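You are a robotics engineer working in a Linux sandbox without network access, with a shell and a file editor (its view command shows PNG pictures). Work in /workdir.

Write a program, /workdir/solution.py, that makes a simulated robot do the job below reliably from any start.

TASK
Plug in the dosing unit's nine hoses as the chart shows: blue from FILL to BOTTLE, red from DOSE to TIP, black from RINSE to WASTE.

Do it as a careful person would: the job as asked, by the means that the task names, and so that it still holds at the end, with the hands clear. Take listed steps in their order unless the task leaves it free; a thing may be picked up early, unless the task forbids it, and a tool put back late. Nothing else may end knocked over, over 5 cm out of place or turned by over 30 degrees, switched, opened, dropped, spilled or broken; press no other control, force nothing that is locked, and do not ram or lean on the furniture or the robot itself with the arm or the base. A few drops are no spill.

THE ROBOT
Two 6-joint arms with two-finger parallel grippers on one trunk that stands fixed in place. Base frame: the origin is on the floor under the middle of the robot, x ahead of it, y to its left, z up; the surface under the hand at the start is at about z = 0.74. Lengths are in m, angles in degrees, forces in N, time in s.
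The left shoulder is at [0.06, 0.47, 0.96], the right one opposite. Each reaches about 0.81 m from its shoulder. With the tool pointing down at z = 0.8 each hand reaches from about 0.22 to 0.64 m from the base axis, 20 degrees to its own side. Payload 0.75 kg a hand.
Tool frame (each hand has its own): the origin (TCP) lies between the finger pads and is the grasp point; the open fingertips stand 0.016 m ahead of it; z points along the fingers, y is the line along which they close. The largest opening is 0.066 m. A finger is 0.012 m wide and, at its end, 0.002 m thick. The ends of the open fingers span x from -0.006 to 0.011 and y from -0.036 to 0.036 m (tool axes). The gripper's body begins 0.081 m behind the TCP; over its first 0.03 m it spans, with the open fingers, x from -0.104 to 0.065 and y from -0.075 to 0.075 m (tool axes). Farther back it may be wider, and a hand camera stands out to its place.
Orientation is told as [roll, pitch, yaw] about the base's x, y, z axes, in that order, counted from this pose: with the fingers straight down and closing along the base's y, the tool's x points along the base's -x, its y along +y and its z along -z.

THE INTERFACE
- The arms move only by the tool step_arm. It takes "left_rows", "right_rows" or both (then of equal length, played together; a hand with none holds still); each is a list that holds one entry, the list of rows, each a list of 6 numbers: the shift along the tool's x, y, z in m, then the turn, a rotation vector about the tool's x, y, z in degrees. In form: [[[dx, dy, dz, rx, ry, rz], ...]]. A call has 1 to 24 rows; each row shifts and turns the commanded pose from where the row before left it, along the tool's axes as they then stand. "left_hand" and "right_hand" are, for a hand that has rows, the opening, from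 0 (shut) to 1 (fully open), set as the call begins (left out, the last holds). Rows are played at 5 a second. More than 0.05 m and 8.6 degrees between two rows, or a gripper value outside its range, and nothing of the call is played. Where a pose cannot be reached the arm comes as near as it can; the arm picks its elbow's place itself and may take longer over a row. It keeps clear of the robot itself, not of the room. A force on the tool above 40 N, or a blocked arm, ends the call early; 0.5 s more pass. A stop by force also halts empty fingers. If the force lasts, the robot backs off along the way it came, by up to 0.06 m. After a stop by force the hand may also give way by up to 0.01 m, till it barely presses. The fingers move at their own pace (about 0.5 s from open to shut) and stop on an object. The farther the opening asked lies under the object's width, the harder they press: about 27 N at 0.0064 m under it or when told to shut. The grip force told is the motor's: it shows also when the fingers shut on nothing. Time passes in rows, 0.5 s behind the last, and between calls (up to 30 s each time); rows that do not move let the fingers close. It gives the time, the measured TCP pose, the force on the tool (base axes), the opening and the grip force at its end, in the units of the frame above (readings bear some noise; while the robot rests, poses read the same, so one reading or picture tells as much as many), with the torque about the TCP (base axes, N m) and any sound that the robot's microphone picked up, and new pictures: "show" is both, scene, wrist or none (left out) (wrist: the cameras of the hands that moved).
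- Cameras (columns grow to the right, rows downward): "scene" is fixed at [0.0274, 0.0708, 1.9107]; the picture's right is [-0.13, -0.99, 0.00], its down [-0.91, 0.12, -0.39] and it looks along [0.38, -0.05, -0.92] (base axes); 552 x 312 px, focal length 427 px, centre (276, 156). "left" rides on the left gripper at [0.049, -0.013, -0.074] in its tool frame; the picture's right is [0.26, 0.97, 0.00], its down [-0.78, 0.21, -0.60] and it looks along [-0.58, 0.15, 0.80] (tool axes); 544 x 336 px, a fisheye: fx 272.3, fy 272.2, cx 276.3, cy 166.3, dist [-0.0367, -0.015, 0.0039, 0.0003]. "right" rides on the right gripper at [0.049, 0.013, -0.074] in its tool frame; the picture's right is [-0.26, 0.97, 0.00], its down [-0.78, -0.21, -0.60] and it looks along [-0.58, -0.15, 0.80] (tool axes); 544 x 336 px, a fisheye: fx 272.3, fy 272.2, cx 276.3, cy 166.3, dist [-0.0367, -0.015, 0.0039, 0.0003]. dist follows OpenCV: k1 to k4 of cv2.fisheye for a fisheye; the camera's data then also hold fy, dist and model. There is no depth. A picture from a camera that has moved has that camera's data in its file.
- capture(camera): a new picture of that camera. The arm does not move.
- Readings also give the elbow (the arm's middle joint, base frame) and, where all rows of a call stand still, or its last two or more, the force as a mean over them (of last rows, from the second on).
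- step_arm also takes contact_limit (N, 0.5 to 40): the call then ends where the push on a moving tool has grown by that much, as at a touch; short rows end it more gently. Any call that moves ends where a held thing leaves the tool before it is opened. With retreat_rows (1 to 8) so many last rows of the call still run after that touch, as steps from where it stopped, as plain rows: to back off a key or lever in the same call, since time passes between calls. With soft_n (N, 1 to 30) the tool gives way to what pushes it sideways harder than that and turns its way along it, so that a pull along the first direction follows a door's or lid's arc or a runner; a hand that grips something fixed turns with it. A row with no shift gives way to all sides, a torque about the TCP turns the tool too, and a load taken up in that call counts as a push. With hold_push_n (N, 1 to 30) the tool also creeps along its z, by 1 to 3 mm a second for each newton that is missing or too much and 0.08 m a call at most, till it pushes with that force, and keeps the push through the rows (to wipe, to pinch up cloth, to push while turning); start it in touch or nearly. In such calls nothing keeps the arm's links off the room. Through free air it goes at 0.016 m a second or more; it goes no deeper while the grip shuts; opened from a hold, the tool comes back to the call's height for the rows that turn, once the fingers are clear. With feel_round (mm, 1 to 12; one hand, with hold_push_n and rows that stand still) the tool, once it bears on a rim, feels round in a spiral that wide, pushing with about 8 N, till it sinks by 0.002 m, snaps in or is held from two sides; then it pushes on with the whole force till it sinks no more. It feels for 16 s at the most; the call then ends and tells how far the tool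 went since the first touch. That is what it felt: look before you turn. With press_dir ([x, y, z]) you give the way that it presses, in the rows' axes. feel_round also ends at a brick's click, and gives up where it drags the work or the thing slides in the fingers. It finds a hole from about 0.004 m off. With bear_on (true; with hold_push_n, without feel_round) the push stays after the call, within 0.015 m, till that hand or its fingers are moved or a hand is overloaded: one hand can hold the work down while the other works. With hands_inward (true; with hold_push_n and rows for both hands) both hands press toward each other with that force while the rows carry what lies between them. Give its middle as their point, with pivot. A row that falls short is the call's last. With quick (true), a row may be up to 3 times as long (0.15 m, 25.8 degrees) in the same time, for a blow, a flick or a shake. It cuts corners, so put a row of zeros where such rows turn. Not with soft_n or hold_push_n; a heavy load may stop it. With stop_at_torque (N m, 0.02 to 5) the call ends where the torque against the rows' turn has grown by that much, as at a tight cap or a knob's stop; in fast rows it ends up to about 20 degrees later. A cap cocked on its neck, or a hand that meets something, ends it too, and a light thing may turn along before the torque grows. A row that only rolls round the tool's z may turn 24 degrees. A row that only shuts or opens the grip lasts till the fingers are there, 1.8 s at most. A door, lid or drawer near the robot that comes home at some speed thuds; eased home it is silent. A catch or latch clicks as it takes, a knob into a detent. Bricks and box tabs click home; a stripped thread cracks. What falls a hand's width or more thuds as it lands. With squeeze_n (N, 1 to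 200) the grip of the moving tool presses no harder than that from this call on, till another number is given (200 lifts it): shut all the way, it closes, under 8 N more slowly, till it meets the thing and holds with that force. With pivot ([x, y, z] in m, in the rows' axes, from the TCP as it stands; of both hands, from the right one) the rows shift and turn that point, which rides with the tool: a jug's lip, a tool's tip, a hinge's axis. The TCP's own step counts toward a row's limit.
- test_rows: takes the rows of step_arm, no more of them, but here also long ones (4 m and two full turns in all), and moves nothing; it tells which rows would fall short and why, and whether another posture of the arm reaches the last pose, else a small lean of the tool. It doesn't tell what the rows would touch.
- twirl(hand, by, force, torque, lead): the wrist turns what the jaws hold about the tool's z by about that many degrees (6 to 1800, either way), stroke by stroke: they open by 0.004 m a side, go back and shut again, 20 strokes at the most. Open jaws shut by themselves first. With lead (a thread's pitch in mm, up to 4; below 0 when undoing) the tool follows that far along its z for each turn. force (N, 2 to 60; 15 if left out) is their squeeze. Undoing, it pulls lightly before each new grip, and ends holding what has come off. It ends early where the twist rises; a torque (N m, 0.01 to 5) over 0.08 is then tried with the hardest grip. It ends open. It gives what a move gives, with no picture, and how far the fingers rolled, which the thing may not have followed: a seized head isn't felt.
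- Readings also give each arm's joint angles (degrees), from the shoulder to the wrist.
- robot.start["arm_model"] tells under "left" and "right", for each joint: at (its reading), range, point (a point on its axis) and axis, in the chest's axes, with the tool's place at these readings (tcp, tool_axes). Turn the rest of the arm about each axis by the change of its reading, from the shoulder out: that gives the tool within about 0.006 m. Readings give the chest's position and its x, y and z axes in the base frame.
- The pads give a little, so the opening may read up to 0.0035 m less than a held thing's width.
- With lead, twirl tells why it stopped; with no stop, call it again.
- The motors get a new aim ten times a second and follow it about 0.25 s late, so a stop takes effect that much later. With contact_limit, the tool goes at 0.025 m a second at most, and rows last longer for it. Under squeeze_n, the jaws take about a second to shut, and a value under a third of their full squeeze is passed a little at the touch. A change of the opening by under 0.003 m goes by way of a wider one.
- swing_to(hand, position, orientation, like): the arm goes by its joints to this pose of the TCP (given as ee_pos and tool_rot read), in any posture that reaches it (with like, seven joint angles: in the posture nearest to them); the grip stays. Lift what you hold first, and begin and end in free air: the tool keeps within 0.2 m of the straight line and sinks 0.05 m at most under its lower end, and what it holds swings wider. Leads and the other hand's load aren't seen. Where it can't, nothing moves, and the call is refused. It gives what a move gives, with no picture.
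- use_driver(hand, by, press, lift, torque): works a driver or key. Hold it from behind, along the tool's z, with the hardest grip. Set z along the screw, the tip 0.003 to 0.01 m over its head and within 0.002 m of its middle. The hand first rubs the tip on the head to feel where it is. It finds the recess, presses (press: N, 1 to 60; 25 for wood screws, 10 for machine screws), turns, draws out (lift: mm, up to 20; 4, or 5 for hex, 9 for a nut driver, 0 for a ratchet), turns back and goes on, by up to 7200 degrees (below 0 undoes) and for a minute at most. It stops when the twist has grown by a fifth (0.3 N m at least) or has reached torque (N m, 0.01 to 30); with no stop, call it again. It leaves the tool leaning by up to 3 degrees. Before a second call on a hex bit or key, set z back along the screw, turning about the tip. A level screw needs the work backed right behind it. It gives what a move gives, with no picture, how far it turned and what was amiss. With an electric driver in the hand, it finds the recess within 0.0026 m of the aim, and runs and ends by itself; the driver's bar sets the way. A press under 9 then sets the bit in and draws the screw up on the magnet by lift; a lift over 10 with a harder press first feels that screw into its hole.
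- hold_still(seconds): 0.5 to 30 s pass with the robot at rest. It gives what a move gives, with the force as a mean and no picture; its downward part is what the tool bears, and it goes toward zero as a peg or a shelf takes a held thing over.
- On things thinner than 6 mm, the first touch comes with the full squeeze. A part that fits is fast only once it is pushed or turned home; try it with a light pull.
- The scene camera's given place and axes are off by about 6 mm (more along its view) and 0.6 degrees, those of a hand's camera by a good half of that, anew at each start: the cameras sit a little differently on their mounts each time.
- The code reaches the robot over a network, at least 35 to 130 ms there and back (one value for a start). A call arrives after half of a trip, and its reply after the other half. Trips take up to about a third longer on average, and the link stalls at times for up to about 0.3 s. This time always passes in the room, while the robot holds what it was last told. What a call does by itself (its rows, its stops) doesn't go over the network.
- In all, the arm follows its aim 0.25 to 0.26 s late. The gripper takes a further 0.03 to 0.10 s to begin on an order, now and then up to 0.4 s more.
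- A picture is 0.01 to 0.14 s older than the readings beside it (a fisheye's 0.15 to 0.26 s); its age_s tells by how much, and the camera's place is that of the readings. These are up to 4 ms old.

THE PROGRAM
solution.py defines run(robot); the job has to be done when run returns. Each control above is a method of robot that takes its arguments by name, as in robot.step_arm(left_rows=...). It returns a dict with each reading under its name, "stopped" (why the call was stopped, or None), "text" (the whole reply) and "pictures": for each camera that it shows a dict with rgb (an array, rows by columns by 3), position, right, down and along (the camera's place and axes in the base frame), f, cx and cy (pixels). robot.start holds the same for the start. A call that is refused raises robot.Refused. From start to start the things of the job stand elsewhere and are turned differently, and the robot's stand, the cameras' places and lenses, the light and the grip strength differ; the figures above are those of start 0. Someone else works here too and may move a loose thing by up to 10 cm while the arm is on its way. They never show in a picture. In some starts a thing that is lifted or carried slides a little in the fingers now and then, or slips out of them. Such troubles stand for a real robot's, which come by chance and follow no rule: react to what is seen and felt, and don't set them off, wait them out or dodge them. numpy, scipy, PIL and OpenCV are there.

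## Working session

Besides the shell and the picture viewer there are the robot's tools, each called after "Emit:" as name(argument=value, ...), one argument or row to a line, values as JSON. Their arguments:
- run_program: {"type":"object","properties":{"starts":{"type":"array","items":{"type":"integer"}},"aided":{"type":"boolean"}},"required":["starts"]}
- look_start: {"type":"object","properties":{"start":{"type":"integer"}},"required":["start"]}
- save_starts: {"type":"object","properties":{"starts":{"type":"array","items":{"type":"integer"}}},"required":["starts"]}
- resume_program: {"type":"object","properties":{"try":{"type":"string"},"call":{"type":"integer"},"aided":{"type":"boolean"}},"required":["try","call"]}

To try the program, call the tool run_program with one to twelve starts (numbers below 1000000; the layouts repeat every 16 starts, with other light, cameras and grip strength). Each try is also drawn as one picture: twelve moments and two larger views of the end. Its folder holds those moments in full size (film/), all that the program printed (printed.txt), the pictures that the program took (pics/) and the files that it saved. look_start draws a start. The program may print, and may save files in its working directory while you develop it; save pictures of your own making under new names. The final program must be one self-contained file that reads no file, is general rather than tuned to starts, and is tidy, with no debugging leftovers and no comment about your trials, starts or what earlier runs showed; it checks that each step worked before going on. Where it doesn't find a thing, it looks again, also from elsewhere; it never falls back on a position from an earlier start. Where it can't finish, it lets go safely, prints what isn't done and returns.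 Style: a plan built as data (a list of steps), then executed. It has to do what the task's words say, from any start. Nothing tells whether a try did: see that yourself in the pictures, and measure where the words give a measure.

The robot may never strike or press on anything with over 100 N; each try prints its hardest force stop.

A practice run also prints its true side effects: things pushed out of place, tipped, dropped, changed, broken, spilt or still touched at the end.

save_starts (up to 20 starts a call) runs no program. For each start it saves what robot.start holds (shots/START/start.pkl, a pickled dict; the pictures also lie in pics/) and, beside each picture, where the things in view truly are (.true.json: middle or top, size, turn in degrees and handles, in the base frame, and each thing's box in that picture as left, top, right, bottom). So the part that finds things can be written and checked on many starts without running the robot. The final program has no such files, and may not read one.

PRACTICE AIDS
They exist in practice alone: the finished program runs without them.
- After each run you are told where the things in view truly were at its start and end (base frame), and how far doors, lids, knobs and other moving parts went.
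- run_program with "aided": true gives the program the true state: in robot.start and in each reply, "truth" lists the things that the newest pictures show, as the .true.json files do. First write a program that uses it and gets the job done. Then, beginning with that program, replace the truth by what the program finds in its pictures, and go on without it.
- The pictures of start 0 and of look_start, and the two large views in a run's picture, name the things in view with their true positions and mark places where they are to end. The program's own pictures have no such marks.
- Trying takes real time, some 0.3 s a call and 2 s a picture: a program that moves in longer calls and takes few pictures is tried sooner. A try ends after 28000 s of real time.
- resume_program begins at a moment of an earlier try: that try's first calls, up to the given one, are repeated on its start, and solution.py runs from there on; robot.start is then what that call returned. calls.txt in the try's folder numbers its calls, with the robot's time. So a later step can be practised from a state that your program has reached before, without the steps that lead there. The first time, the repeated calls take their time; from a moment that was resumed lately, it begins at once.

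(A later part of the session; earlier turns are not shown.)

```bash
cd /workdir; ls; ls src; wc -l src/*; md5sum solution.py dev/clean.py; cat runs/040_start410001/printed.txt | tail -30; ls runs/040_start410001 runs/040_start410001/film
```

```text
__pycache__
dev
e1.py
mont.py
ov.sh
pics
runs
sh.py
shots
shp.py
solution.py
src
start0
t0.py
t1.py
t10.py
t11.py
t12.py
t13.py
t14.py
t15.py
t16.py
t17.py
t18.py
t19.py
t2.py
t20.py
t21.py
t22.py
t23.py
t24.py
t25.py
t26.py
t27.py
t28.py
t29.py
t3.py
t30.py
t31.py
t32.py
t33.py
t34.py
t35.py
t36.py
t4.py
t40.py
t41.py
t42.py
t43.py
t44.py
t45.py
t46.py
t47.py
t48.py
t49.py
t5.py
t50.py
t51.py
t52.py
t53.py
t54.py
t55.py
t56.py
t57.py
t58.py
t59.py
t6.py
t60.py
t61.py
t62.py
t63.py
t64.py
t65.py
t66.py
t67.py
t68.py
t69.py
t7.py
t70.py
t71.py
t72.py
t73.py
t8.py
t9.py
v
a_geometry.py
b_arm.py
c_calibration.py
d_plugs.py
e_hand.py
f_job.py
  231 src/a_geometry.py
  206 src/b_arm.py
  178 src/c_calibration.py
  343 src/d_plugs.py
  184 src/e_hand.py
  725 src/f_job.py
 1867 total
6f0619a29608dd741ea3a89b51f894a2  solution.py
6f0619a29608dd741ea3a89b51f894a2  dev/clean.py
red hose into ACID DOSE: no red plug lies where it can be taken
red hose into ACID DOSE: no red plug lies where it can be taken
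red hose into ACID DOSE: no red hose lies where it can be taken
red hose into ACID DOSE: no red plug lies where it can be taken
red hose into ACID DOSE: no red plug lies where it can be taken
red hose into ACID DOSE: no red hose lies where it can be taken
red hose into ACID DOSE: no red plug lies where it can be taken
red hose into ACID DOSE: no red plug lies where it can be taken
red hose into ACID DOSE: no red hose lies where it can be taken
red hose into ACID DOSE: no red plug lies where it can be taken
red hose into ACID DOSE: no red plug lies where it can be taken
red hose into ACID DOSE: no red hose lies where it can be taken
Not done: red hose into ACID DOSE
runs/040_start410001:
calls.txt
film
film.png
pics
printed.txt
solution.py

runs/040_start410001/film:
00_0s.png
01_54s.png
02_113s.png
03_179s.png
04_286s.png
05_447s.png
06_690s.png
07_853s.png
08_1062s.png
09_1317s.png
10_1625s.png
11_1910s.png
```

```bash
cd /workdir; cat src/f_job*
```

```text
# ---------------------------------------------------------------- the job

# Where on the table the unit is searched for.
GUESSES = [(0.45, 0.0), (0.45, -0.11), (0.45, 0.11), (0.53, 0.0)]
# Poses of the right hand before the unit (place; yaw, tilt and roll in degrees) to sight the rings from.
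FIRST_LOOKS = [([-0.16, -0.04, 0.2], 15, 30, 0), ([-0.14, -0.09, 0.22], 25, 30, 0)]
SIGHTINGS = [([-0.09, -0.1, 0.13], 0, 10, 0), ([-0.07, -0.15, 0.06], 35, 15, -15), ([-0.06, -0.04, 0.06], -25, 20, 15),
             ([-0.04, -0.12, 0.035], 0, 25, 0), ([0.0, -0.12, 0.11], -10, 0, 20), ([-0.1, -0.25, 0.14], 50, 25, 0)]
STATIONS = [(-0.13, 0.1), (-0.13, 0.25), (0.1, 0.26), (0.1, 0.42), (-0.13, 0.42)]
MORE_STATIONS = [(-0.13, -0.06), (-0.04, 0.2), (0.18, 0.33), (-0.02, 0.34), (-0.19, 0.3)]
# Ways to take a plug, the best first: cost, twist, lean and roll of the hand in degrees.
HOLDS = sorted((abs(twist) / 25 + abs(lean) / 25 + abs(roll) / 5, twist, lean, roll)
               for twist, lean, roll in product((0, 6, -6, 12, -12, 20, -20, 28, -28), (0, -7, 7), (0, 7, -7))
               if abs(twist) < 15 or not roll)
HELD_GAP, NARROW, RAKE = (0.0095, 0.0147), 0.022, 0.013
RUN_UP = 0.022
CARRY = 0.255
ATTEMPTS, ROUNDS = 3, 4


@dataclass
class Step:
    """One plug to seat. A lower socket takes a loose hose, an upper one that hose's free end."""
    hand: Hand
    colour: str
    socket: int
    partner: int
    fan: float

    @property
    def upper(self):
        return self.socket > 8

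    @property
    def lower(self):
        return min(self.socket, self.partner)

    def __str__(self):
        name = ("BOTTLE", "TIP", "WASTE", "FILL", "DOSE", "RINSE")[COLOURS.index(self.colour) + 3 * self.upper]
        return f"{self.colour} hose into {MODULES[self.socket % 9 // 3]} {name}"


@dataclass
class Grasp:
    """A way to take a plug. If another hose lies against it, away is the side (1 left, -1 right) to draw it to."""
    plug: Plug
    course: np.ndarray
    hold: np.ndarray
    gap: float
    cost: float
    away: int

    @property
    def pose(self):
        return self.plug.pose @ self.hold

    def aside(self, shift, height):
        return self.plug.pose @ shifted(self.hold, [0, self.away * shift, height])

    @property
    def hover(self):
        return self.plug.pose @ shifted(self.hold, [-0.035, 0, 0.065])


def hold_on(twist, tilt, roll, gap):
    """The tool's pose in a lying plug's frame, with its lowest fingertip just off the table."""
    hold = tool_pose([0, 0, 0], twist, tilt, roll)
    lift = -carried(hold, finger_points(gap)[:4])[:, 2].min() - 0.006
    return shifted(hold, -hold[:3, 2] * lift / -hold[2, 2])


def beside(plug, other):
    """How far a plug lies from another and from the last stretch of that one's hose; both are poses."""
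    along, across, _ = carried(inverse(other), plug[:3, 3])
    return np.hypot(along - np.clip(along, -0.12, NOSE), across)


def unrolled(held):
    """A plug's pose in the tool's frame, with its y along the line of the fingers' closing."""
    level = held.copy()
    level[:3, 2] = direction(np.cross(held[:3, 0], Y))
    level[:3, 1] = np.cross(level[:3, 2], held[:3, 0])
    return level


class Job:
    def __init__(self, robot):
        self.robot = robot
        arms = [Arm(robot, side) for side in ("left", "right")]
        self.calibration = Calibration(arms)
        self.hands = [Hand(arm, self.calibration) for arm in arms]
        self.bench = Bench()
        self.chart, self.partners, self.seated, self.laid = {}, {}, {}, {}
        self.hints = []
        self.busy = self.held = None

    # ------------------------------------------------------------ getting ready

    def prepare(self):
        for hand in self.hands:
            hand.arm.swing(hand.park_pose)
        for hand in self.hands:
            self.busy = hand
            self.calibrate(hand)
            for x, y in STATIONS:
                self.look(hand, hand.view([x, y * hand.sign, LYING], 0.26))
            hand.park()
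        self.busy = None
        if len(self.chart) < len(MODULES):
            raise Trouble("the chart could not be read")

    def sight(self, hand, camera, spread, least):
        """Adds a picture with so many points on rings to the calibration, and reads what it shows of the chart."""
        fit = track_rings(camera, range(len(SOCKETS)), (0.014, 0.005), spread)
        if fit is None or len(fit.fun) < least:
            return False
        self.calibration.add(hand.arm, camera, fit)
        self.calibration.update()
        for module in set(range(len(MODULES))) - set(self.chart):
            reading = read_chart(camera.nudged(fit.x), module)
            if reading:
                self.chart[module] = reading
        return True

    def find(self, hand):
        """Looks from one place after another till the rings are in sight."""
        arm, known = hand.arm, self.calibration.unit
        guesses = [known] * (known is not None) + [frame([x, y, TABLE + SOCKET_HEIGHT]) for x, y in GUESSES]
        mount = fit_mount(arm, self.robot.start["pictures"][arm.side])
        for pose in filter(arm.reaches, [guess @ hand.mirrored(*look) for guess in guesses for look in FIRST_LOOKS]):
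            camera = arm.move(pose, gap=FULL_GAP, look=True)
            mount, unit = mount or fit_mount(arm, camera.picture), find_unit(camera)
            _say("first look", mount is not None, None if unit is None else unit[:3, 3] * 1000)
            if mount is None or unit is None:
                continue
            self.calibration.mounts[arm], arm.mount = mount, mount[0]
            self.calibration.unit = unit if known is None else known
            if self.sight(hand, camera.seen_from(unit), (0.02, 0.06), 80):
                return
        raise Trouble("the unit was not found")

    def calibrate(self, hand):
        self.find(hand)
        seen = 0
        for pose in (hand.mirrored(*look) for look in SIGHTINGS):
            if hand.allows(pose, FULL_GAP):
                seen += self.sight(hand, hand.go(pose, look=True), (0.01, 0.04), 20)
        _say("calibrated", hand.arm.side, seen, hand.arm.offsets / DEG, self.calibration.unit[:3, 3] * 1000, self.chart.keys())
        if seen < 3:
            raise Trouble("the sockets were not seen well enough")

    def screens(self):
        """Boxes round the seated plugs and the finished loops."""
        boxes = [SOCKETS[k] + [[-0.036, -0.01, -0.01], [0, 0.01, 0.01]] for k in self.seated]
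        for k in self.seated:
            if k < 9 and self.partners[k] in self.seated:
                low, high = sorted(SOCKETS[[k, self.partners[k]], 1])
                boxes.append(np.array([[-0.105, low - 0.012, -0.015], [0.0, high + 0.012, 0.06]]))
        return boxes

    def look(self, hand, pose):
        if pose is None:
            return None
        camera = hand.travel(pose, look=True)
        self.bench.update(camera, hand.tool, FULL_GAP, self.screens())
        _keep("look", side=hand.arm.side, pose=camera.pose, tool=hand.tool, seated=self.screens(), plugs=[(p.colour, p.pose, p.score) for p in self.bench.plugs])
        return camera

    def plan(self):
        """The middle module first. In each, the lower sockets from the side that the hoses are laid to;
        then the upper ones the other way round, so that each hose is lifted from the top."""
        steps = []
        for module, hand in product((1, 2, 0), self.hands):
            pairs = [(3 * module + lower, 9 + 3 * module + upper, colour)
                     for colour, (lower, upper) in self.chart[module].items() if self.hand_for(module, colour) is hand]
            pairs.sort(key=lambda pair: hand.sign * pair[0])
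            fans = np.array([92, 76, 60] if module != 1 else [78, 62, 50]) * DEG
            steps += [Step(hand, colour, lower, upper, fan) for (lower, upper, colour), fan in zip(pairs, fans)]
            steps += [Step(hand, colour, upper, lower, 70 * DEG) for lower, upper, colour in reversed(pairs)]
        return steps

    def hand_for(self, module, colour):
        """Each outer module has its own hand; the middle one that with more hose of the colour."""
        if module == 1:
            length = self.bench.maps[colour] > 0.5
            ends = sum(np.sign(plug.place[1]) for plug, _ in self.bench.hoses(colour))
            return self.hands[int(ends + 2 * np.sign(self.bench.points[length, 1]).mean() < 0)]
        return self.hands[module // 2]

    # ------------------------------------------------------------ picking up

    def candidates(self, step):
        """The plugs that would do for a step, with their hoses' courses."""
        tied = {k: self.bench.hose_to(colour, k) for k, colour in self.seated.items()
                if colour == step.colour and self.partners[k] not in self.seated}
        if step.partner in tied:
            return [tied[step.partner]] if tied[step.partner] else []
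        return [(plug, course) for plug, course in self.bench.hoses(step.colour)
                if not any(hose and hose[0] is plug for hose in tied.values())]

    def lookouts(self, step):
        """Poses from which to search for a step's plug, the likeliest first."""
        hand = step.hand
        if step.partner in self.seated:
            socket = SOCKETS[step.partner]
            laid = self.laid.get(step.partner, frame(socket + hand.sign * Y))[:3, 3] - socket
            first = (np.arctan2(abs(laid[1]), -laid[0]) + 65 * DEG) / 2
            for angle in first + np.array([0, -30, 30, -60, -90]) * DEG:
                place = [-0.15 * np.cos(angle), socket[1] + 0.15 * hand.sign * np.sin(angle), LYING]
                yield hand.view(place, 0.24, hand.sign * (np.pi - angle))
        for x, y in STATIONS + MORE_STATIONS:
            yield hand.view([x, y * hand.sign, LYING], 0.26)

    def keeps_off(self, pose, gap):
        """Whether the fingers' ends stay out of the seated plugs and, on the table, of the finished loops."""
        boxes = np.array(self.screens()[:len(self.seated) if pose[2, 3] > 0.02 else None])
        return not self.seated or box_distance(carried(pose, finger_points(gap)[:16]), boxes).min() > 0

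    def grasp_of(self, hand, plug, course, tied):
        """The best way to take a plug, or None. A tied hose must not be twisted on the way in."""
        room, doubt = self.bench.room(plug.pose, plug.colour), self.bench.doubt(plug)
        free, on_ledge = self.bench.free_sides(plug.pose, plug.colour), plug.level == LEDGE
        against = (free < 0.0125).sum(1) > 3
        wide = NARROW if on_ledge else float(np.clip(2 * (room - 0.0045), NARROW, 0.032))
        base = 1 - plug.score + 3 * max(0.02 - room, 0) / 0.02 + 10 * max(abs(plug.place[1]) - 0.42, 0) + doubt
        if doubt and base > 2.5 + 2 * against.any() or (against & (free.min(1)[::-1] < 0.024)).any():
            return None
        # A loose hose near the front of the unit goes first, as it would be in the way later.
        base += 0 if tied else 5 * norm(course[:, :2] + 0.1 * X[:2]).min()
        for cost, twist, lean, roll in HOLDS:
            gap = NARROW if roll else max(wide, NARROW + 0.0004 * (abs(twist) - 10))
            hold = hold_on(twist * DEG, (20 + lean) * DEG - plug.pitch, roll * DEG, gap)
            grasp = Grasp(plug, course, hold, gap, base + cost, int(against[1]) - int(against[0]))
            poses = [grasp.aside(shift, 0.009 * on_ledge) for shift in (0, RAKE)[:1 + abs(grasp.away)]]
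            if not (all(hand.margin(pose) > 1.5 * DEG and hand.allows(pose, gap) and self.keeps_off(pose, gap)
                        for pose in poses) and hand.allows(grasp.hover, FULL_GAP)):
                continue
            winding = hand.winding(grasp.pose)
            if abs(winding - hand.winding(grasp.hover)) < 1 and not (tied and abs(winding) > 200 * DEG):
                return grasp
        return None

    def ledge_grasp(self, step):
        """Searches the ledge for the free plug of a tied hose; the way to take it there, or None."""
        hand, place = step.hand, frame([0.018, SOCKETS[[step.socket, step.partner], 1].mean(), LEDGE])
        pose = hand.view(place[:3, 3], 0.15, 0, (12, 20, 5))
        if pose is None:
            return None
        camera = hand.travel(pose, look=True)
        score, pose, roll = search_plug(camera, step.colour, place, lattice(0.018, 0.075, 0, step=0.0015),
                                        lying_turns(range(-70, 71, 10), (0, 15)), False)
        plug = Plug(step.colour, score, level=LEDGE).set(fit_plug(camera, step.colour, pose, roll, LYING_SPREAD, False))
        _say("ledge", score, plug.place * 1000, heading(plug.pose) / DEG, plug.pitch / DEG)
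        _keep("ledge", side=hand.arm.side, pose=camera.pose, plug=plug.pose)
        grasp = self.grasp_of(hand, plug, self.bench.hose_from(step.colour, step.partner)[1], True)
        return grasp if score > 0.68 and grasp and hand.gets_to(grasp.hover) else None

    def approach(self, step):
        """Hovers over the plug for a step, once a picture from there has shown that it can be taken."""
        hand, target = step.hand, None
        lookouts = (pose for pose in self.lookouts(step) if pose is not None)
        while self.hints:
            self.look(hand, hand.view([*self.hints.pop()[:2], LYING], 0.24))
        for _ in range(22):
            grasps = [self.grasp_of(hand, *hose, step.partner in self.seated) for hose in self.candidates(step)]
            grasps = [grasp for grasp in grasps if grasp and hand.gets_to(grasp.hover)]
            grasps.sort(key=lambda grasp: grasp.cost)
            here = [grasp for grasp in grasps if target and grasp.plug.is_like(target.plug)
                    and grasp.cost < grasps[0].cost + 0.6]
            if here and abs(hand.winding(here[0].pose) - hand.winding(hand.tool)) < 30 * DEG:
                return here[0]
            target = next(iter(here + grasps), None)
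            pose = target.hover if target else next(lookouts, None)
            if pose is None:
                break
            _say("hover", target.plug.place * 1000, heading(target.plug.pose) / DEG, "pitch", target.plug.pitch / DEG, "cost", target.cost, "gap", target.gap * 1000, "away", target.away) if target else _say("search")
            self.look(hand, pose)
        grasp = self.ledge_grasp(step) if step.partner in self.seated else None
        if grasp is None:
            raise Missing(f"no {step.colour} plug lies where it can be taken")
        hand.travel(grasp.hover)
        return grasp

    def relocate(self, camera, plug):
        """Finds a lying plug again from close by."""
        score, pose, roll = search_plug(camera, plug.colour, plug.pose, lattice(0.008, 0.005, 0, step=0.0007),
                                        lying_turns((0, 4, -4, 8, -8), (0, 6, 12, 18)), True)
        pose = fit_plug(camera, plug.colour, pose, roll, LYING_SPREAD, True)
        _say("  relocate", difference(plug.pose, pose)[:3] * 1000, difference(plug.pose, pose)[3:] / DEG, score)
< truncated lines 290-446 >
...ol, inverse(held)
        lower, upper, winding = SOCKETS[step.partner], SOCKETS[step.socket], hand.winding(start)
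        side = np.sign(winding if abs(winding) > np.pi / 2 else start[1, 3] - lower[1])
        bow = [frame([-0.065, lower[1] + 0.14 * side, 0.05], np.clip(winding, -50 * DEG, 50 * DEG) * Z) @ grip,
               frame([-0.04, upper[1] + 0.05 * side, 0.088], np.clip(winding, -15 * DEG, 15 * DEG) * Z) @ grip]
        bow = [pose for pose in bow if start[2, 3] < LEDGE + 0.01 and hand.allows(pose, HELD_GAP[1])]
        bow.append(shifted(before, [-0.01, 0, 0.025]))
        lifts = [[], [shifted(start, [-0.01, 0, 0.04])], [shifted(start, [-0.03, 0.02 * side, 0.06])]]
        return hand.first_clear([lift + bow for lift in lifts], HELD_GAP[1])

    # ------------------------------------------------------------ plugging in

    def align(self, step, camera):
        """Corrects the unit's place from the rings in a picture and measures the plug again."""
        hand = step.hand
        distances = norm(SOCKETS - SOCKETS[step.socket])
        near = [k for k, distance in enumerate(distances) if distance < 0.13 and k not in self.seated]
        camera = camera.at(hand.fix @ camera.pose)
        fit = track_rings(camera, near, (), (0.0007, 0.003))
        _keep("align", side=hand.arm.side, pose=camera.pose, near=near, socket=step.socket, x=None if fit is None else fit.x)
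        if fit is not None:
            hand.fix = camera.pose @ inverse(camera.nudged(fit.x).pose)
        _say("  align", None if fit is None else len(fit.fun) - 6, (carried(hand.fix, SOCKETS[step.socket]) - SOCKETS[step.socket]) * 1000)
        return self.in_hand(hand, camera, step.colour)

    def steer(self, hand, mouth, nose):
        """Leads the nose (a point of the tool) up to a socket's mouth; whether it stands well before it."""
        for depth, gain in ((-0.0095, 1.0), (-0.007, 0.8), (-0.0045, 0.7), (-0.0025, 0.6)):
            miss = mouth + depth * X - carried(hand.tool, nose)
            _say("    steer", (carried(hand.tool, nose) - mouth) * 1000)
            if miss[0] > 0.0005:
                hand.creep(miss * [1, gain, gain], X)
        _say("    steer", (carried(hand.tool, nose) - mouth) * 1000)
        return norm((mouth - carried(hand.tool, nose))[1:]) < 0.0015

    def push(self, hand, mouth, nose):
        """Pushes the nose along the socket's axis, harder while it sticks; whether it snapped in."""
        arm, start = hand.arm, hand.tool
        lead, force, snaps = arm.aim - arm.reading, 0.0, arm.heard("snap")
        line = (mouth + carried(start, nose)) / 2
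        depths = [(carried(start, nose) - mouth)[0]]
        while force <= 15 and depths[-1] < HOME_DEPTH + 0.005 and self.holds(hand):
            snapped = arm.heard("snap") > snaps
            goal = [mouth[0] + depths[-1] + 0.0015, *line[1:]]
            try:
                hand.press(shifted(start, goal - carried(start, nose)), lead, nose, (force + snapped) * X)
            except Trouble:
                _say("    push stopped", arm.reply["stopped"])
                break
            depths.append((carried(hand.tool, nose) - mouth)[0])
            _say("    push", force, (carried(hand.tool, nose) - mouth) * 1000, difference(start, hand.tool)[3:] / DEG, arm.force, arm.gap * 1000, arm.heard("snap") - snaps)
            on_face = force > 7 and depths[-1] < min(0.002, depths[-4] + 0.001)
            if snapped or on_face:
                break
            force += 0.0 if depths[-1] > depths[-2] + 0.001 else 1.5
        return arm.heard("snap") > snaps

    def insert(self, step, camera):
        """Pushes the held plug in from before its socket; where it meets the face, tries a little higher or lower."""
        hand, mouth = step.hand, SOCKETS[step.socket]
        asides, sight = [0.0, 0.0013, -0.0013], direction(mouth - camera.eye)
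        for _ in range(7):
            held = self.align(step, camera)
            entry = self.entry(hand, step.socket, held) @ inverse(held)
            camera = hand.go(seat(step.socket, -RUN_UP) @ entry, seat(step.socket, -0.012) @ entry, pace=0.2, look=True)
            nose = carried(self.align(step, camera), NOSE * X)
            if self.steer(hand, mouth + asides[0] * Z, nose):
                aside = asides.pop(0)
                if self.push(hand, mouth + aside * Z, nose):
                    _keep("home", side=hand.arm.side, tool=hand.tool, nose=nose, socket=step.socket)
                    return
                hand.relax()
                # Where the nose met the face tells how far along the line of sight it was misjudged.
                stall = (carried(hand.tool, nose) - mouth)[0]
                if aside == 0:
                    asides.insert(0, np.clip(stall * sight[2] / sight[0], -0.0018, 0.0022))
            back = mouth[0] - RUN_UP - carried(hand.tool, nose)[0]
            camera = hand.go(shifted(hand.tool, back * X), pace=0.15, look=True)
            if not asides:
                break
        raise Trouble("the plug would not go in")

    def release(self, step):
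        hand = step.hand
        self.seated[step.socket] = step.colour
        self.laid.pop(step.partner, None)
        if step.partner not in self.seated:
            self.bench.expect(step.colour, SOCKETS[step.socket])
        hand.relax()
        hand.arm.grip(0.025)
        clear = hand.tool @ frame(-0.022 * Z)
        hand.go(clear, hand.above(shifted(clear, [-0.013, 0, 0.03]), 0), pace=0.4)
        hand.resync()
        _say("  seated", hand.arm.sounds[-2:])

    def connect(self, step):
        hand = step.hand
        grasp = self.approach(step)
        held, lifted = self.pick(hand, grasp), hand.arm.camera()
        before = seat(step.socket, -RUN_UP) @ self.entry(hand, step.socket, held) @ inverse(held)
        if step.partner in self.seated:
            route = self.carry_tied(step, held, before)
        else:
            route = self.carry_loose(step, grasp, held, before)
        camera = hand.go(*route, before, pace=0.6, look=True)
        self.check_alone(hand, step.colour, lifted, camera)
        self.insert(step, camera)
        self.release(step)

    def places_on(self, step):
        """Where a hose for a step lies open: the hose, the pose there, and how far that is from its plug."""
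        hoses, tied = self.candidates(step), step.partner in self.seated
        if tied and not hoses:
            hoses = [self.bench.hose_from(step.colour, step.partner)]
        for plug, course in hoses:
            if plug.score > 0.55 and not self.bench.doubt(plug):
                yield (plug, course), plug.pose, 0.0
            for index in range(3, 12 if tied else 24):
                along = course[index - 1] - course[index + 1]
                if self.bench.at(self.bench.maps[step.colour], course[index - 2:index + 5]).mean() > 0.55:
                    yield (plug, course), frame(course[index], np.arctan2(along[1], along[0]) * Z), BODY + 0.006 * index

    def pinch_for(self, step, rest):
        """Any way at all to take a hose for a step: the hose, and the poses to take it and to leave it."""
        hand, options = step.hand, []
        for hose, place, back in self.places_on(step):
            if self.bench.room(place, step.colour) > 0.014:
                options += [(back / 0.05 + abs(twist) / 30 + abs(tilt) / 30 + abs(roll) / 8, hose, place, back,
                             np.radians([twist + flip, tilt, roll]))
                            for flip, twist, tilt, roll in product((0, 180), (0, 15, -15), (0, 15, -15, 30),
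                                                                   (0,) if back else (0, 8, -8, 15, -15))]
        for _, hose, place, back, angles in sorted(options, key=lambda option: option[0]):
            hold = hold_on(*angles, NARROW)
            pinch, down = place @ hold, rest @ frame([-back, 0, 0.008]) @ hold
            if (hand.allows(pinch, NARROW) and self.keeps_off(pinch, NARROW)
                    and hand.allows(down, NARROW) and self.keeps_off(down, NARROW)
                    and abs(hand.winding(down) - hand.winding(pinch)) < np.pi
                    and hand.allows(raised(pinch, 0.05), FULL_GAP) and hand.gets_to(raised(pinch, 0.05))):
                return hose, pinch, down
        self.bench.misses.clear()
        raise Missing(f"no {step.colour} hose lies where it can be taken")

    def draw_out(self, step):
        """Moves a hose whose plug cannot be taken for plugging in, so that this plug lies where there is room."""
        hand, (_, rest) = step.hand, self.landing(step)
        hose, pinch, down = self.pinch_for(step, rest)
        for _ in range(3):
            self.look(hand, raised(pinch, 0.05))
            hose, pinch, down = self.pinch_for(step, rest)
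            if norm(pinch[:2, 3] - hand.tool[:2, 3]) < 0.025:
                break
        _say("draw out", pinch[:3, 3] * 1000, facing(pinch) / DEG, pinch[:3, 2], down[:3, 3] * 1000, facing(down) / DEG)
        hand.travel(raised(pinch, 0.05))
        hand.arm.grip(NARROW)
        hand.go(shifted(pinch, 0.013 * Z), pace=0.5)
        hand.settle(shifted(pinch, 0.013 * Z))
        hand.go(shifted(pinch, 0.002 * Z), pace=0.2)
        hand.touch()
        hand.arm.grip(0.001)
        _say("  pinched", hand.arm.gap * 1000)
        if not 0.001 < hand.arm.gap < HELD_GAP[1]:
            raise Trouble("the fingers did not get the hose")
        heights = (0.02, 0.05) if step.partner in self.seated else (0.1, 0.14)
        routes = [[hand.above(pinch, height), hand.above(down, height), down] for height in heights]
        hand.go(*hand.first_clear(routes, NARROW), pace=0.5)
        self.bench.forget(*hose)
        self.let_go(step)

    def put_down(self, step):
        """Lays the held plug on the table: below the hand, or where there is room if that is at the unit."""
        hand, tool = step.hand, step.hand.tool
        place, route = frame([*tool[:2, 3], LYING], facing(tool) * Z), []
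        if box_distance(tool[:3, 3], UNIT_BOXES) < 0.05:
            hand.go(shifted(tool, -0.025 * X), pace=0.15)
            place, route = self.landing(step)[1], [raised(shifted(tool, -0.06 * X), 0.05)]
        down = shifted(place @ hold_on(0, 20 * DEG, 0, NARROW), 0.007 * Z)
        hand.go(*hand.first_clear([route + [raised(down, 0.03), down]], HELD_GAP[1]), pace=0.5)

    def let_go(self, step):
        """Opens the hand, takes it up into free air, and notes where to look for what it held."""
        hand = step.hand
        with suppress(Trouble):
            hand.relax()
            hand.arm.grip(max(hand.arm.gap, 0.026))
        if step.socket not in self.seated and hand.tool[2, 3] < TRAVEL:
            self.hints.append(hand.tool[:3, 3])
        self.bench.expect(step.colour, hand.tool[:3, 3])
        for lift in ([0, 0, 0.02], [-0.02, 0, 0.02], [0.02, 0, 0.02]):
            with suppress(Trouble):
                hand.go(hand.above(shifted(hand.tool, lift), 0.05), pace=0.4)
                hand.resync()
                return

    def recover(self, step):
        """Lays down whatever the hand holds."""
        if step.socket not in self.seated:
            self.laid.pop(step.socket, None)
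            with suppress(Trouble):
                step.hand.relax()
                if self.holds(step.hand):
                    self.put_down(step)
        self.let_go(step)

    # ------------------------------------------------------------ the whole

    def employ(self, hand):
        """Only one hand at a time is over the table's middle."""
        if self.busy not in (None, hand):
            self.busy.park()
        self.busy = hand

    def inspect(self):
        """Looks at each module and strikes the sockets that show no plug off the list."""
        for module in range(len(MODULES)):
            hand, middle = self.hands[module // 2], (SOCKETS[3 * module + 1] + SOCKETS[3 * module + 10]) / 2
            self.employ(hand)
            pose = hand.view(middle, 0.17, -hand.sign * 10 * DEG, (12, 20, 5))
            if pose is None:
                continue
            camera = hand.travel(pose, look=True)
            _keep("inspect", side=hand.arm.side, pose=camera.pose, seated=dict(self.seated), module=module)
            for k in range(len(SOCKETS)):
                match = ring_match(camera, grid(SOCKETS[k], Y, Z, 0.013, 0.013, 0.0005), 0.0005, k > 8).max()
                _say("inspect", k, float(match), k in self.seated) if k % 9 // 3 == module else 0
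                if match > 0.8 and k in self.seated:
                    self.bench.expect(self.seated.pop(k), SOCKETS[k])

    def attempt(self, step, last_resort):
        """Tries a step a few times. As a last resort, a hose that lies badly is first moved to a better place."""
        self.employ(step.hand)
        _say("=====", step, step.hand.arm.side)
        action = self.connect
        for _ in range(ATTEMPTS + last_resort):
            try:
                action(step)
                action = self.connect
            except Missing as trouble:
                _say("TROUBLE", trouble)
                print(f"{step}: {trouble}")
                if not last_resort or action == self.draw_out:
                    return
                action = self.draw_out
            except Trouble as trouble:
                _say("TROUBLE", trouble)
                print(f"{step}: {trouble}")
                self.recover(step)
                action = self.connect
            finally:
                step.hand.fix = np.eye(4)
            if step.socket in self.seated:
                return

    def execute(self, steps):
        """Works through the steps. One that fails gets another turn after the others of its row of sockets."""
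        self.partners = {a: b for step in steps for a, b in ((step.socket, step.partner), (step.partner, step.socket))}
        rows = [list(row) for _, row in groupby(steps, key=lambda step: (step.socket // 3, step.hand))]
        for _ in range(ROUNDS):
            for row in rows:
                for last_resort, step in product((False, True), row):
                    if step.socket not in self.seated and (step.partner in self.seated or not step.upper):
                        self.attempt(step, last_resort)
            self.inspect()
            if len(self.seated) == len(steps):
                return


def run(robot):
    job, steps = Job(robot), []
    try:
        job.prepare()
        steps = job.plan()
        _say("plan", [(s.socket, s.colour, s.hand.arm.side[0]) for s in job.plan()], [(p.colour, round(p.place[1], 2)) for c in COLOURS for p, _ in job.bench.hoses(c)])
        job.execute(steps)
    except Trouble as trouble:
        _say("GAVE UP", trouble)
        print(f"Stopped: {trouble}")
    with suppress(Trouble):
        job.employ(None)
    undone = [str(step) for step in steps if step.socket not in job.seated] if steps else ["all hoses"]
    print("Not done: " + ", ".join(undone) if undone else "All nine hoses are plugged in.")
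```

```bash
cd /workdir; sed -n 286,450p src/f_job.py
```

```text
        score, pose, roll = search_plug(camera, plug.colour, plug.pose, lattice(0.008, 0.005, 0, step=0.0007),
                                        lying_turns((0, 4, -4, 8, -8), (0, 6, 12, 18)), True)
        pose = fit_plug(camera, plug.colour, pose, roll, LYING_SPREAD, True)
        _say("  relocate", difference(plug.pose, pose)[:3] * 1000, difference(plug.pose, pose)[3:] / DEG, score)
        _keep("plug", pose=camera.pose, colour=plug.colour, plug=pose, roll=roll, prior=plug.pose)
        if score < 0.17:
            raise Trouble("the plug is no longer where it lay")
        plug.set(pose)

    def rake(self, hand, grasp):
        """Sets one fingertip between a plug and what lies against it, and draws the plug away over the hose."""
        for shift, height in ((0.004, 0.015), (0.004, 0.0065), (RAKE, 0.0065)):
            hand.go(grasp.aside(shift, height), pace=0.2)
            _say("    rake", (carried(inverse(grasp.plug.pose), hand.tool[:3, 3]) - grasp.hold[:3, 3]) * 1000, hand.arm.force)
            hand.settle(grasp.aside(shift, height))
            _say("    rake", (carried(inverse(grasp.plug.pose), hand.tool[:3, 3]) - grasp.hold[:3, 3]) * 1000, hand.arm.force)
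        camera, plug = hand.arm.camera().seen_from(hand.unit), grasp.plug
        plug.pose = plug.pose @ frame(grasp.away * (RAKE - 0.004) * Y)
        self.relocate(camera, plug)
        plug.pose = plug.pose @ frame(grasp.away * 0.003 * Y)
        grasp.away = 0
        return camera

    def straddle(self, hand, grasp):
        """Sets the fingertips on the table to both sides of a plug. The touch tells the table's true height."""
        above = shifted(grasp.pose, 0.016 * Z)
        camera = hand.go(shifted(above, 0.015 * Z), above, pace=0.6, gap=grasp.gap, look=True)
        self.relocate(camera, grasp.plug)
        if grasp.plug.pitch > 5 * DEG:
            grasp = self.grasp_of(hand, grasp.plug, grasp.course, False) or grasp
            hand.go(shifted(grasp.pose, 0.016 * Z), pace=0.4, gap=grasp.gap)
        for _ in range(3):
            if grasp.away:
                camera = self.rake(hand, grasp)
            else:
                hand.settle(shifted(grasp.pose, 0.013 * Z))
            hand.go(shifted(grasp.pose, 0.002 * Z), pace=0.2)
            hand.touch()
            rise, sight = hand.tool[2, 3] - grasp.pose[2, 3], grasp.plug.place - camera.eye
            grasp.plug.pose = shifted(grasp.plug.pose, sight * min(rise, 0.0015) / sight[2])
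            miss = carried(inverse(grasp.plug.pose), hand.tool[:3, 3]) - grasp.hold[:3, 3]
            _say("  down", rise * 1000, miss * 1000, hand.arm.force)
            if rise > 0.004:
                break
            if -0.005 < miss[0] < 0.0035 and abs(miss[1]) < 0.005:
                return
            hand.go(shifted(hand.tool, 0.013 * Z), pace=0.3)
        raise Trouble("the fingers did not get round the plug")

    def pick(self, hand, grasp):
        """Takes a plug and lifts it a little; gives its pose in the tool's frame."""
        self.bench.plugs = [plug for plug in self.bench.plugs if plug is not grasp.plug]
        self.bench.misses.append(grasp.plug.place)
        self.straddle(hand, grasp)
        hand.arm.grip(0.0)
        self.check_grip(hand)
        held = inverse(hand.tool) @ grasp.plug.pose @ tipped(grasp.plug.pitch)
        held[1, 3], held[1, 0] = 0, 0
        held[:3, 0] = direction(held[:3, 0])
        self.held = unrolled(held)
        self.bench.forget(grasp.plug, grasp.course)
        lifted = shifted(hand.tool, [-0.02 * (grasp.plug.level == LEDGE), 0, 0.03])
        held = self.in_hand(hand, hand.go(lifted, pace=0.4, look=True), grasp.plug.colour, True)
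        self.bench.misses.pop()
        return held

    def holds(self, hand):
        return HELD_GAP[0] < hand.arm.gap < HELD_GAP[1]

    def check_grip(self, hand):
        if not self.holds(hand):
            raise Trouble(f"the {hand.arm.side} hand does not hold a plug")

    def check_alone(self, hand, colour, *cameras):
        """Makes sure that no red or blue hose has stayed at the held plug from one picture to another."""
        around = carried(self.held, grid(-0.006 * Z, X, Y, 0.03, 0.009, 0.0005))
        for other in {"red", "blue"} - {colour}:
            first, second = (camera.at(hand.arm.mount).sample(other, around) > 0.3 for camera in cameras)
            _say("  alone", other, (ndimage.maximum_filter(first, 9) & second).sum())
            if (ndimage.maximum_filter(first, 9) & second).sum() > 30:
                raise Trouble("another hose has come along with the plug")

    def in_hand(self, hand, camera, colour, fresh=False):
        """Measures how the plug sits between the fingers: on its corners or its flats, and if it has slid."""
        self.check_grip(hand)
        camera, gap = camera.at(hand.arm.mount), hand.arm.gap
        rolls = np.radians([0] if gap > 0.0127 else [30] if gap < 0.0118 else [-17, 17])
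        turns = [(frame(turn=pitch * DEG * Y), roll, (pitch / 160) ** 2)
                 for pitch in sorted(range(-24, 25, 4), key=abs) for roll in rolls]
        shifts = lattice(0.009, 0, 0.006, step=0.0005)
        shifts = shifts[carried(self.held, shifts)[:, 2] < 0.018]
        prices = (norm(shifts / [0.048, 1, 0.024])) ** 2
        wide = search_plug(camera, colour, self.held, shifts, turns, True, prices)
        lengthwise = lattice(0.004 * fresh, 0, 0, step=0.0005)
        near = search_plug(camera, colour, self.held, lengthwise, turns[:len(rolls)], True)
        slid = wide[0] > near[0] + (0.04 if fresh else 0.07)
        score, start, roll = wide if slid else near
        spread = (0.001, 0.0002, 0.0007 if slid or fresh else 0.0004, 0.1, 0.04, 0.005)
        fitted = fit_plug(camera, colour, start, roll, spread, True)
        _say("  held", fitted[:3, 3] * 1000, "off", difference(self.held, fitted) * ([1000] * 3 + [57.3] * 3), "scores", near[0], wide[0], "SLID" * int(slid), gap * 1000)
        _keep("held", side=hand.arm.side, pose=camera.pose, colour=colour, plug=fitted, prior=self.held, roll=roll)
        if slid and score < 0.18:
            raise Trouble("the plug has shifted in the fingers")
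        if slid or fresh:
            self.held = unrolled(fitted)
        return unrolled(fitted)

    # ------------------------------------------------------------ carrying

    def landing(self, step):
        """Where best to set down the free plug of a hose in a lower socket, and the pose that it springs back to."""
        hand, root, options = step.hand, seat(step.lower, HOME_DEPTH)[:3, 3], []
        for angle in np.arange(48, 101, 4) * DEG:
            chord, spring = 0.235 - 0.017 * angle ** 2, [0.066 * (angle - 44 * DEG), 0.026 * hand.sign, 0]
            place = root + [-chord * np.cos(angle), hand.sign * chord * np.sin(angle), LYING]
            rest = frame(place - spring, hand.sign * (np.pi - 1.36 * angle) * Z)
            if box_distance(place, UNIT_BOXES) < 0.045:
                continue
            cost = abs(angle - step.fan) / (20 * DEG)
            cost += self.bench.crowding(rest[:3, 3]) + self.bench.crowding(place) / 4
            cost += sum(3 * np.exp(-(min(beside(rest, other), beside(other, rest)) / 0.025) ** 2)
                        for socket, other in self.laid.items() if socket != step.lower)
            for turn in (0, 12 * DEG):
                pose = rest @ hold_on(-hand.sign * turn, 20 * DEG, 0, 0.03)
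                cost += 0 if hand.allows(pose, 0.03) and abs(hand.winding(pose)) < 200 * DEG else 1
            options.append((cost, angle, place, rest))
        _say("landing", min(options)[0], min(options)[1] / DEG, min(options)[3][:3, 3] * 1000, np.array([o[0] for o in options]))
        return min(options)[2:]

    def entry(self, hand, socket, held):
        """The turn of the plug about its axis that leaves the arm most room at a socket."""
        options = []
        for roll in np.array([0, 8, -8, 16, -16, 24, -24]) * DEG:
            poses = [seat(socket, depth) @ frame(turn=roll * X) @ inverse(held) for depth in (-0.015, HOME_DEPTH)]
            if hand.clearance(poses[1], HELD_GAP[1]) > 0.001:
                options.append((min(*map(hand.margin, poses), 10 * DEG) - 0.3 * abs(roll), roll))
        if not options or max(options)[0] < -8 * DEG:
            raise Trouble("the plug sits too askew in the fingers")
        return frame(turn=max(options)[1] * X)

    def carry_loose(self, step, grasp, held, before):
        """Lifts a hose clear, sets its free plug down beside the unit and leads the held one in."""
        hand, start, grip = step.hand, step.hand.tool, inverse(held)
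        landing, rest = self.landing(step)
        inward = direction((before[:3, 3] - 0.03 * X - landing) * [1, 1, 0])
        yaw = np.arctan2(inward[1], inward[0])
        arc = [frame(landing + radius * (np.cos(rise * DEG) * inward + np.sin(rise * DEG) * Z), share * yaw * Z) @ grip
               for radius, rise, share in ((0.262, 78, 1), (0.218, 68, 1), (0.214, 50, 0.9), (0.205, 32, 0.5))]
        routes = []
        for share, hub in product((0.4, 0.2, 0, -0.2), (False, True)):
            place = start[:3, 3] + share * (grasp.course[-1] - grasp.plug.place)
            place[1:] = np.clip(place[1], -0.42, 0.42), CARRY
            top = hand.above(shifted(start, place - start[:3, 3]), CARRY)
            routes.append([top, *(hand.hubs(start, arc[0], CARRY) if hub else []), arc[0]])
        hand.go(*hand.first_clear(routes, HELD_GAP[1]), pace=0.7)
        self.laid[step.socket] = rest
        return arc[1:] + [shifted(before, [-0.005, 0, 0.03])]

    def carry_tied(self, step, held, before):
        """The way for the free plug of a seated hose: round in a bow, over the other hoses."""
        hand, start, grip = step.hand, step.hand.tool, inverse(held)
        lower, upper, winding = SOCKETS[step.partner], SOCKETS[step.socket], hand.winding(start)
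        side = np.sign(winding if abs(winding) > np.pi / 2 else start[1, 3] - lower[1])
        bow = [frame([-0.065, lower[1] + 0.14 * side, 0.05], np.clip(winding, -50 * DEG, 50 * DEG) * Z) @ grip,
               frame([-0.04, upper[1] + 0.05 * side, 0.088], np.clip(winding, -15 * DEG, 15 * DEG) * Z) @ grip]
```

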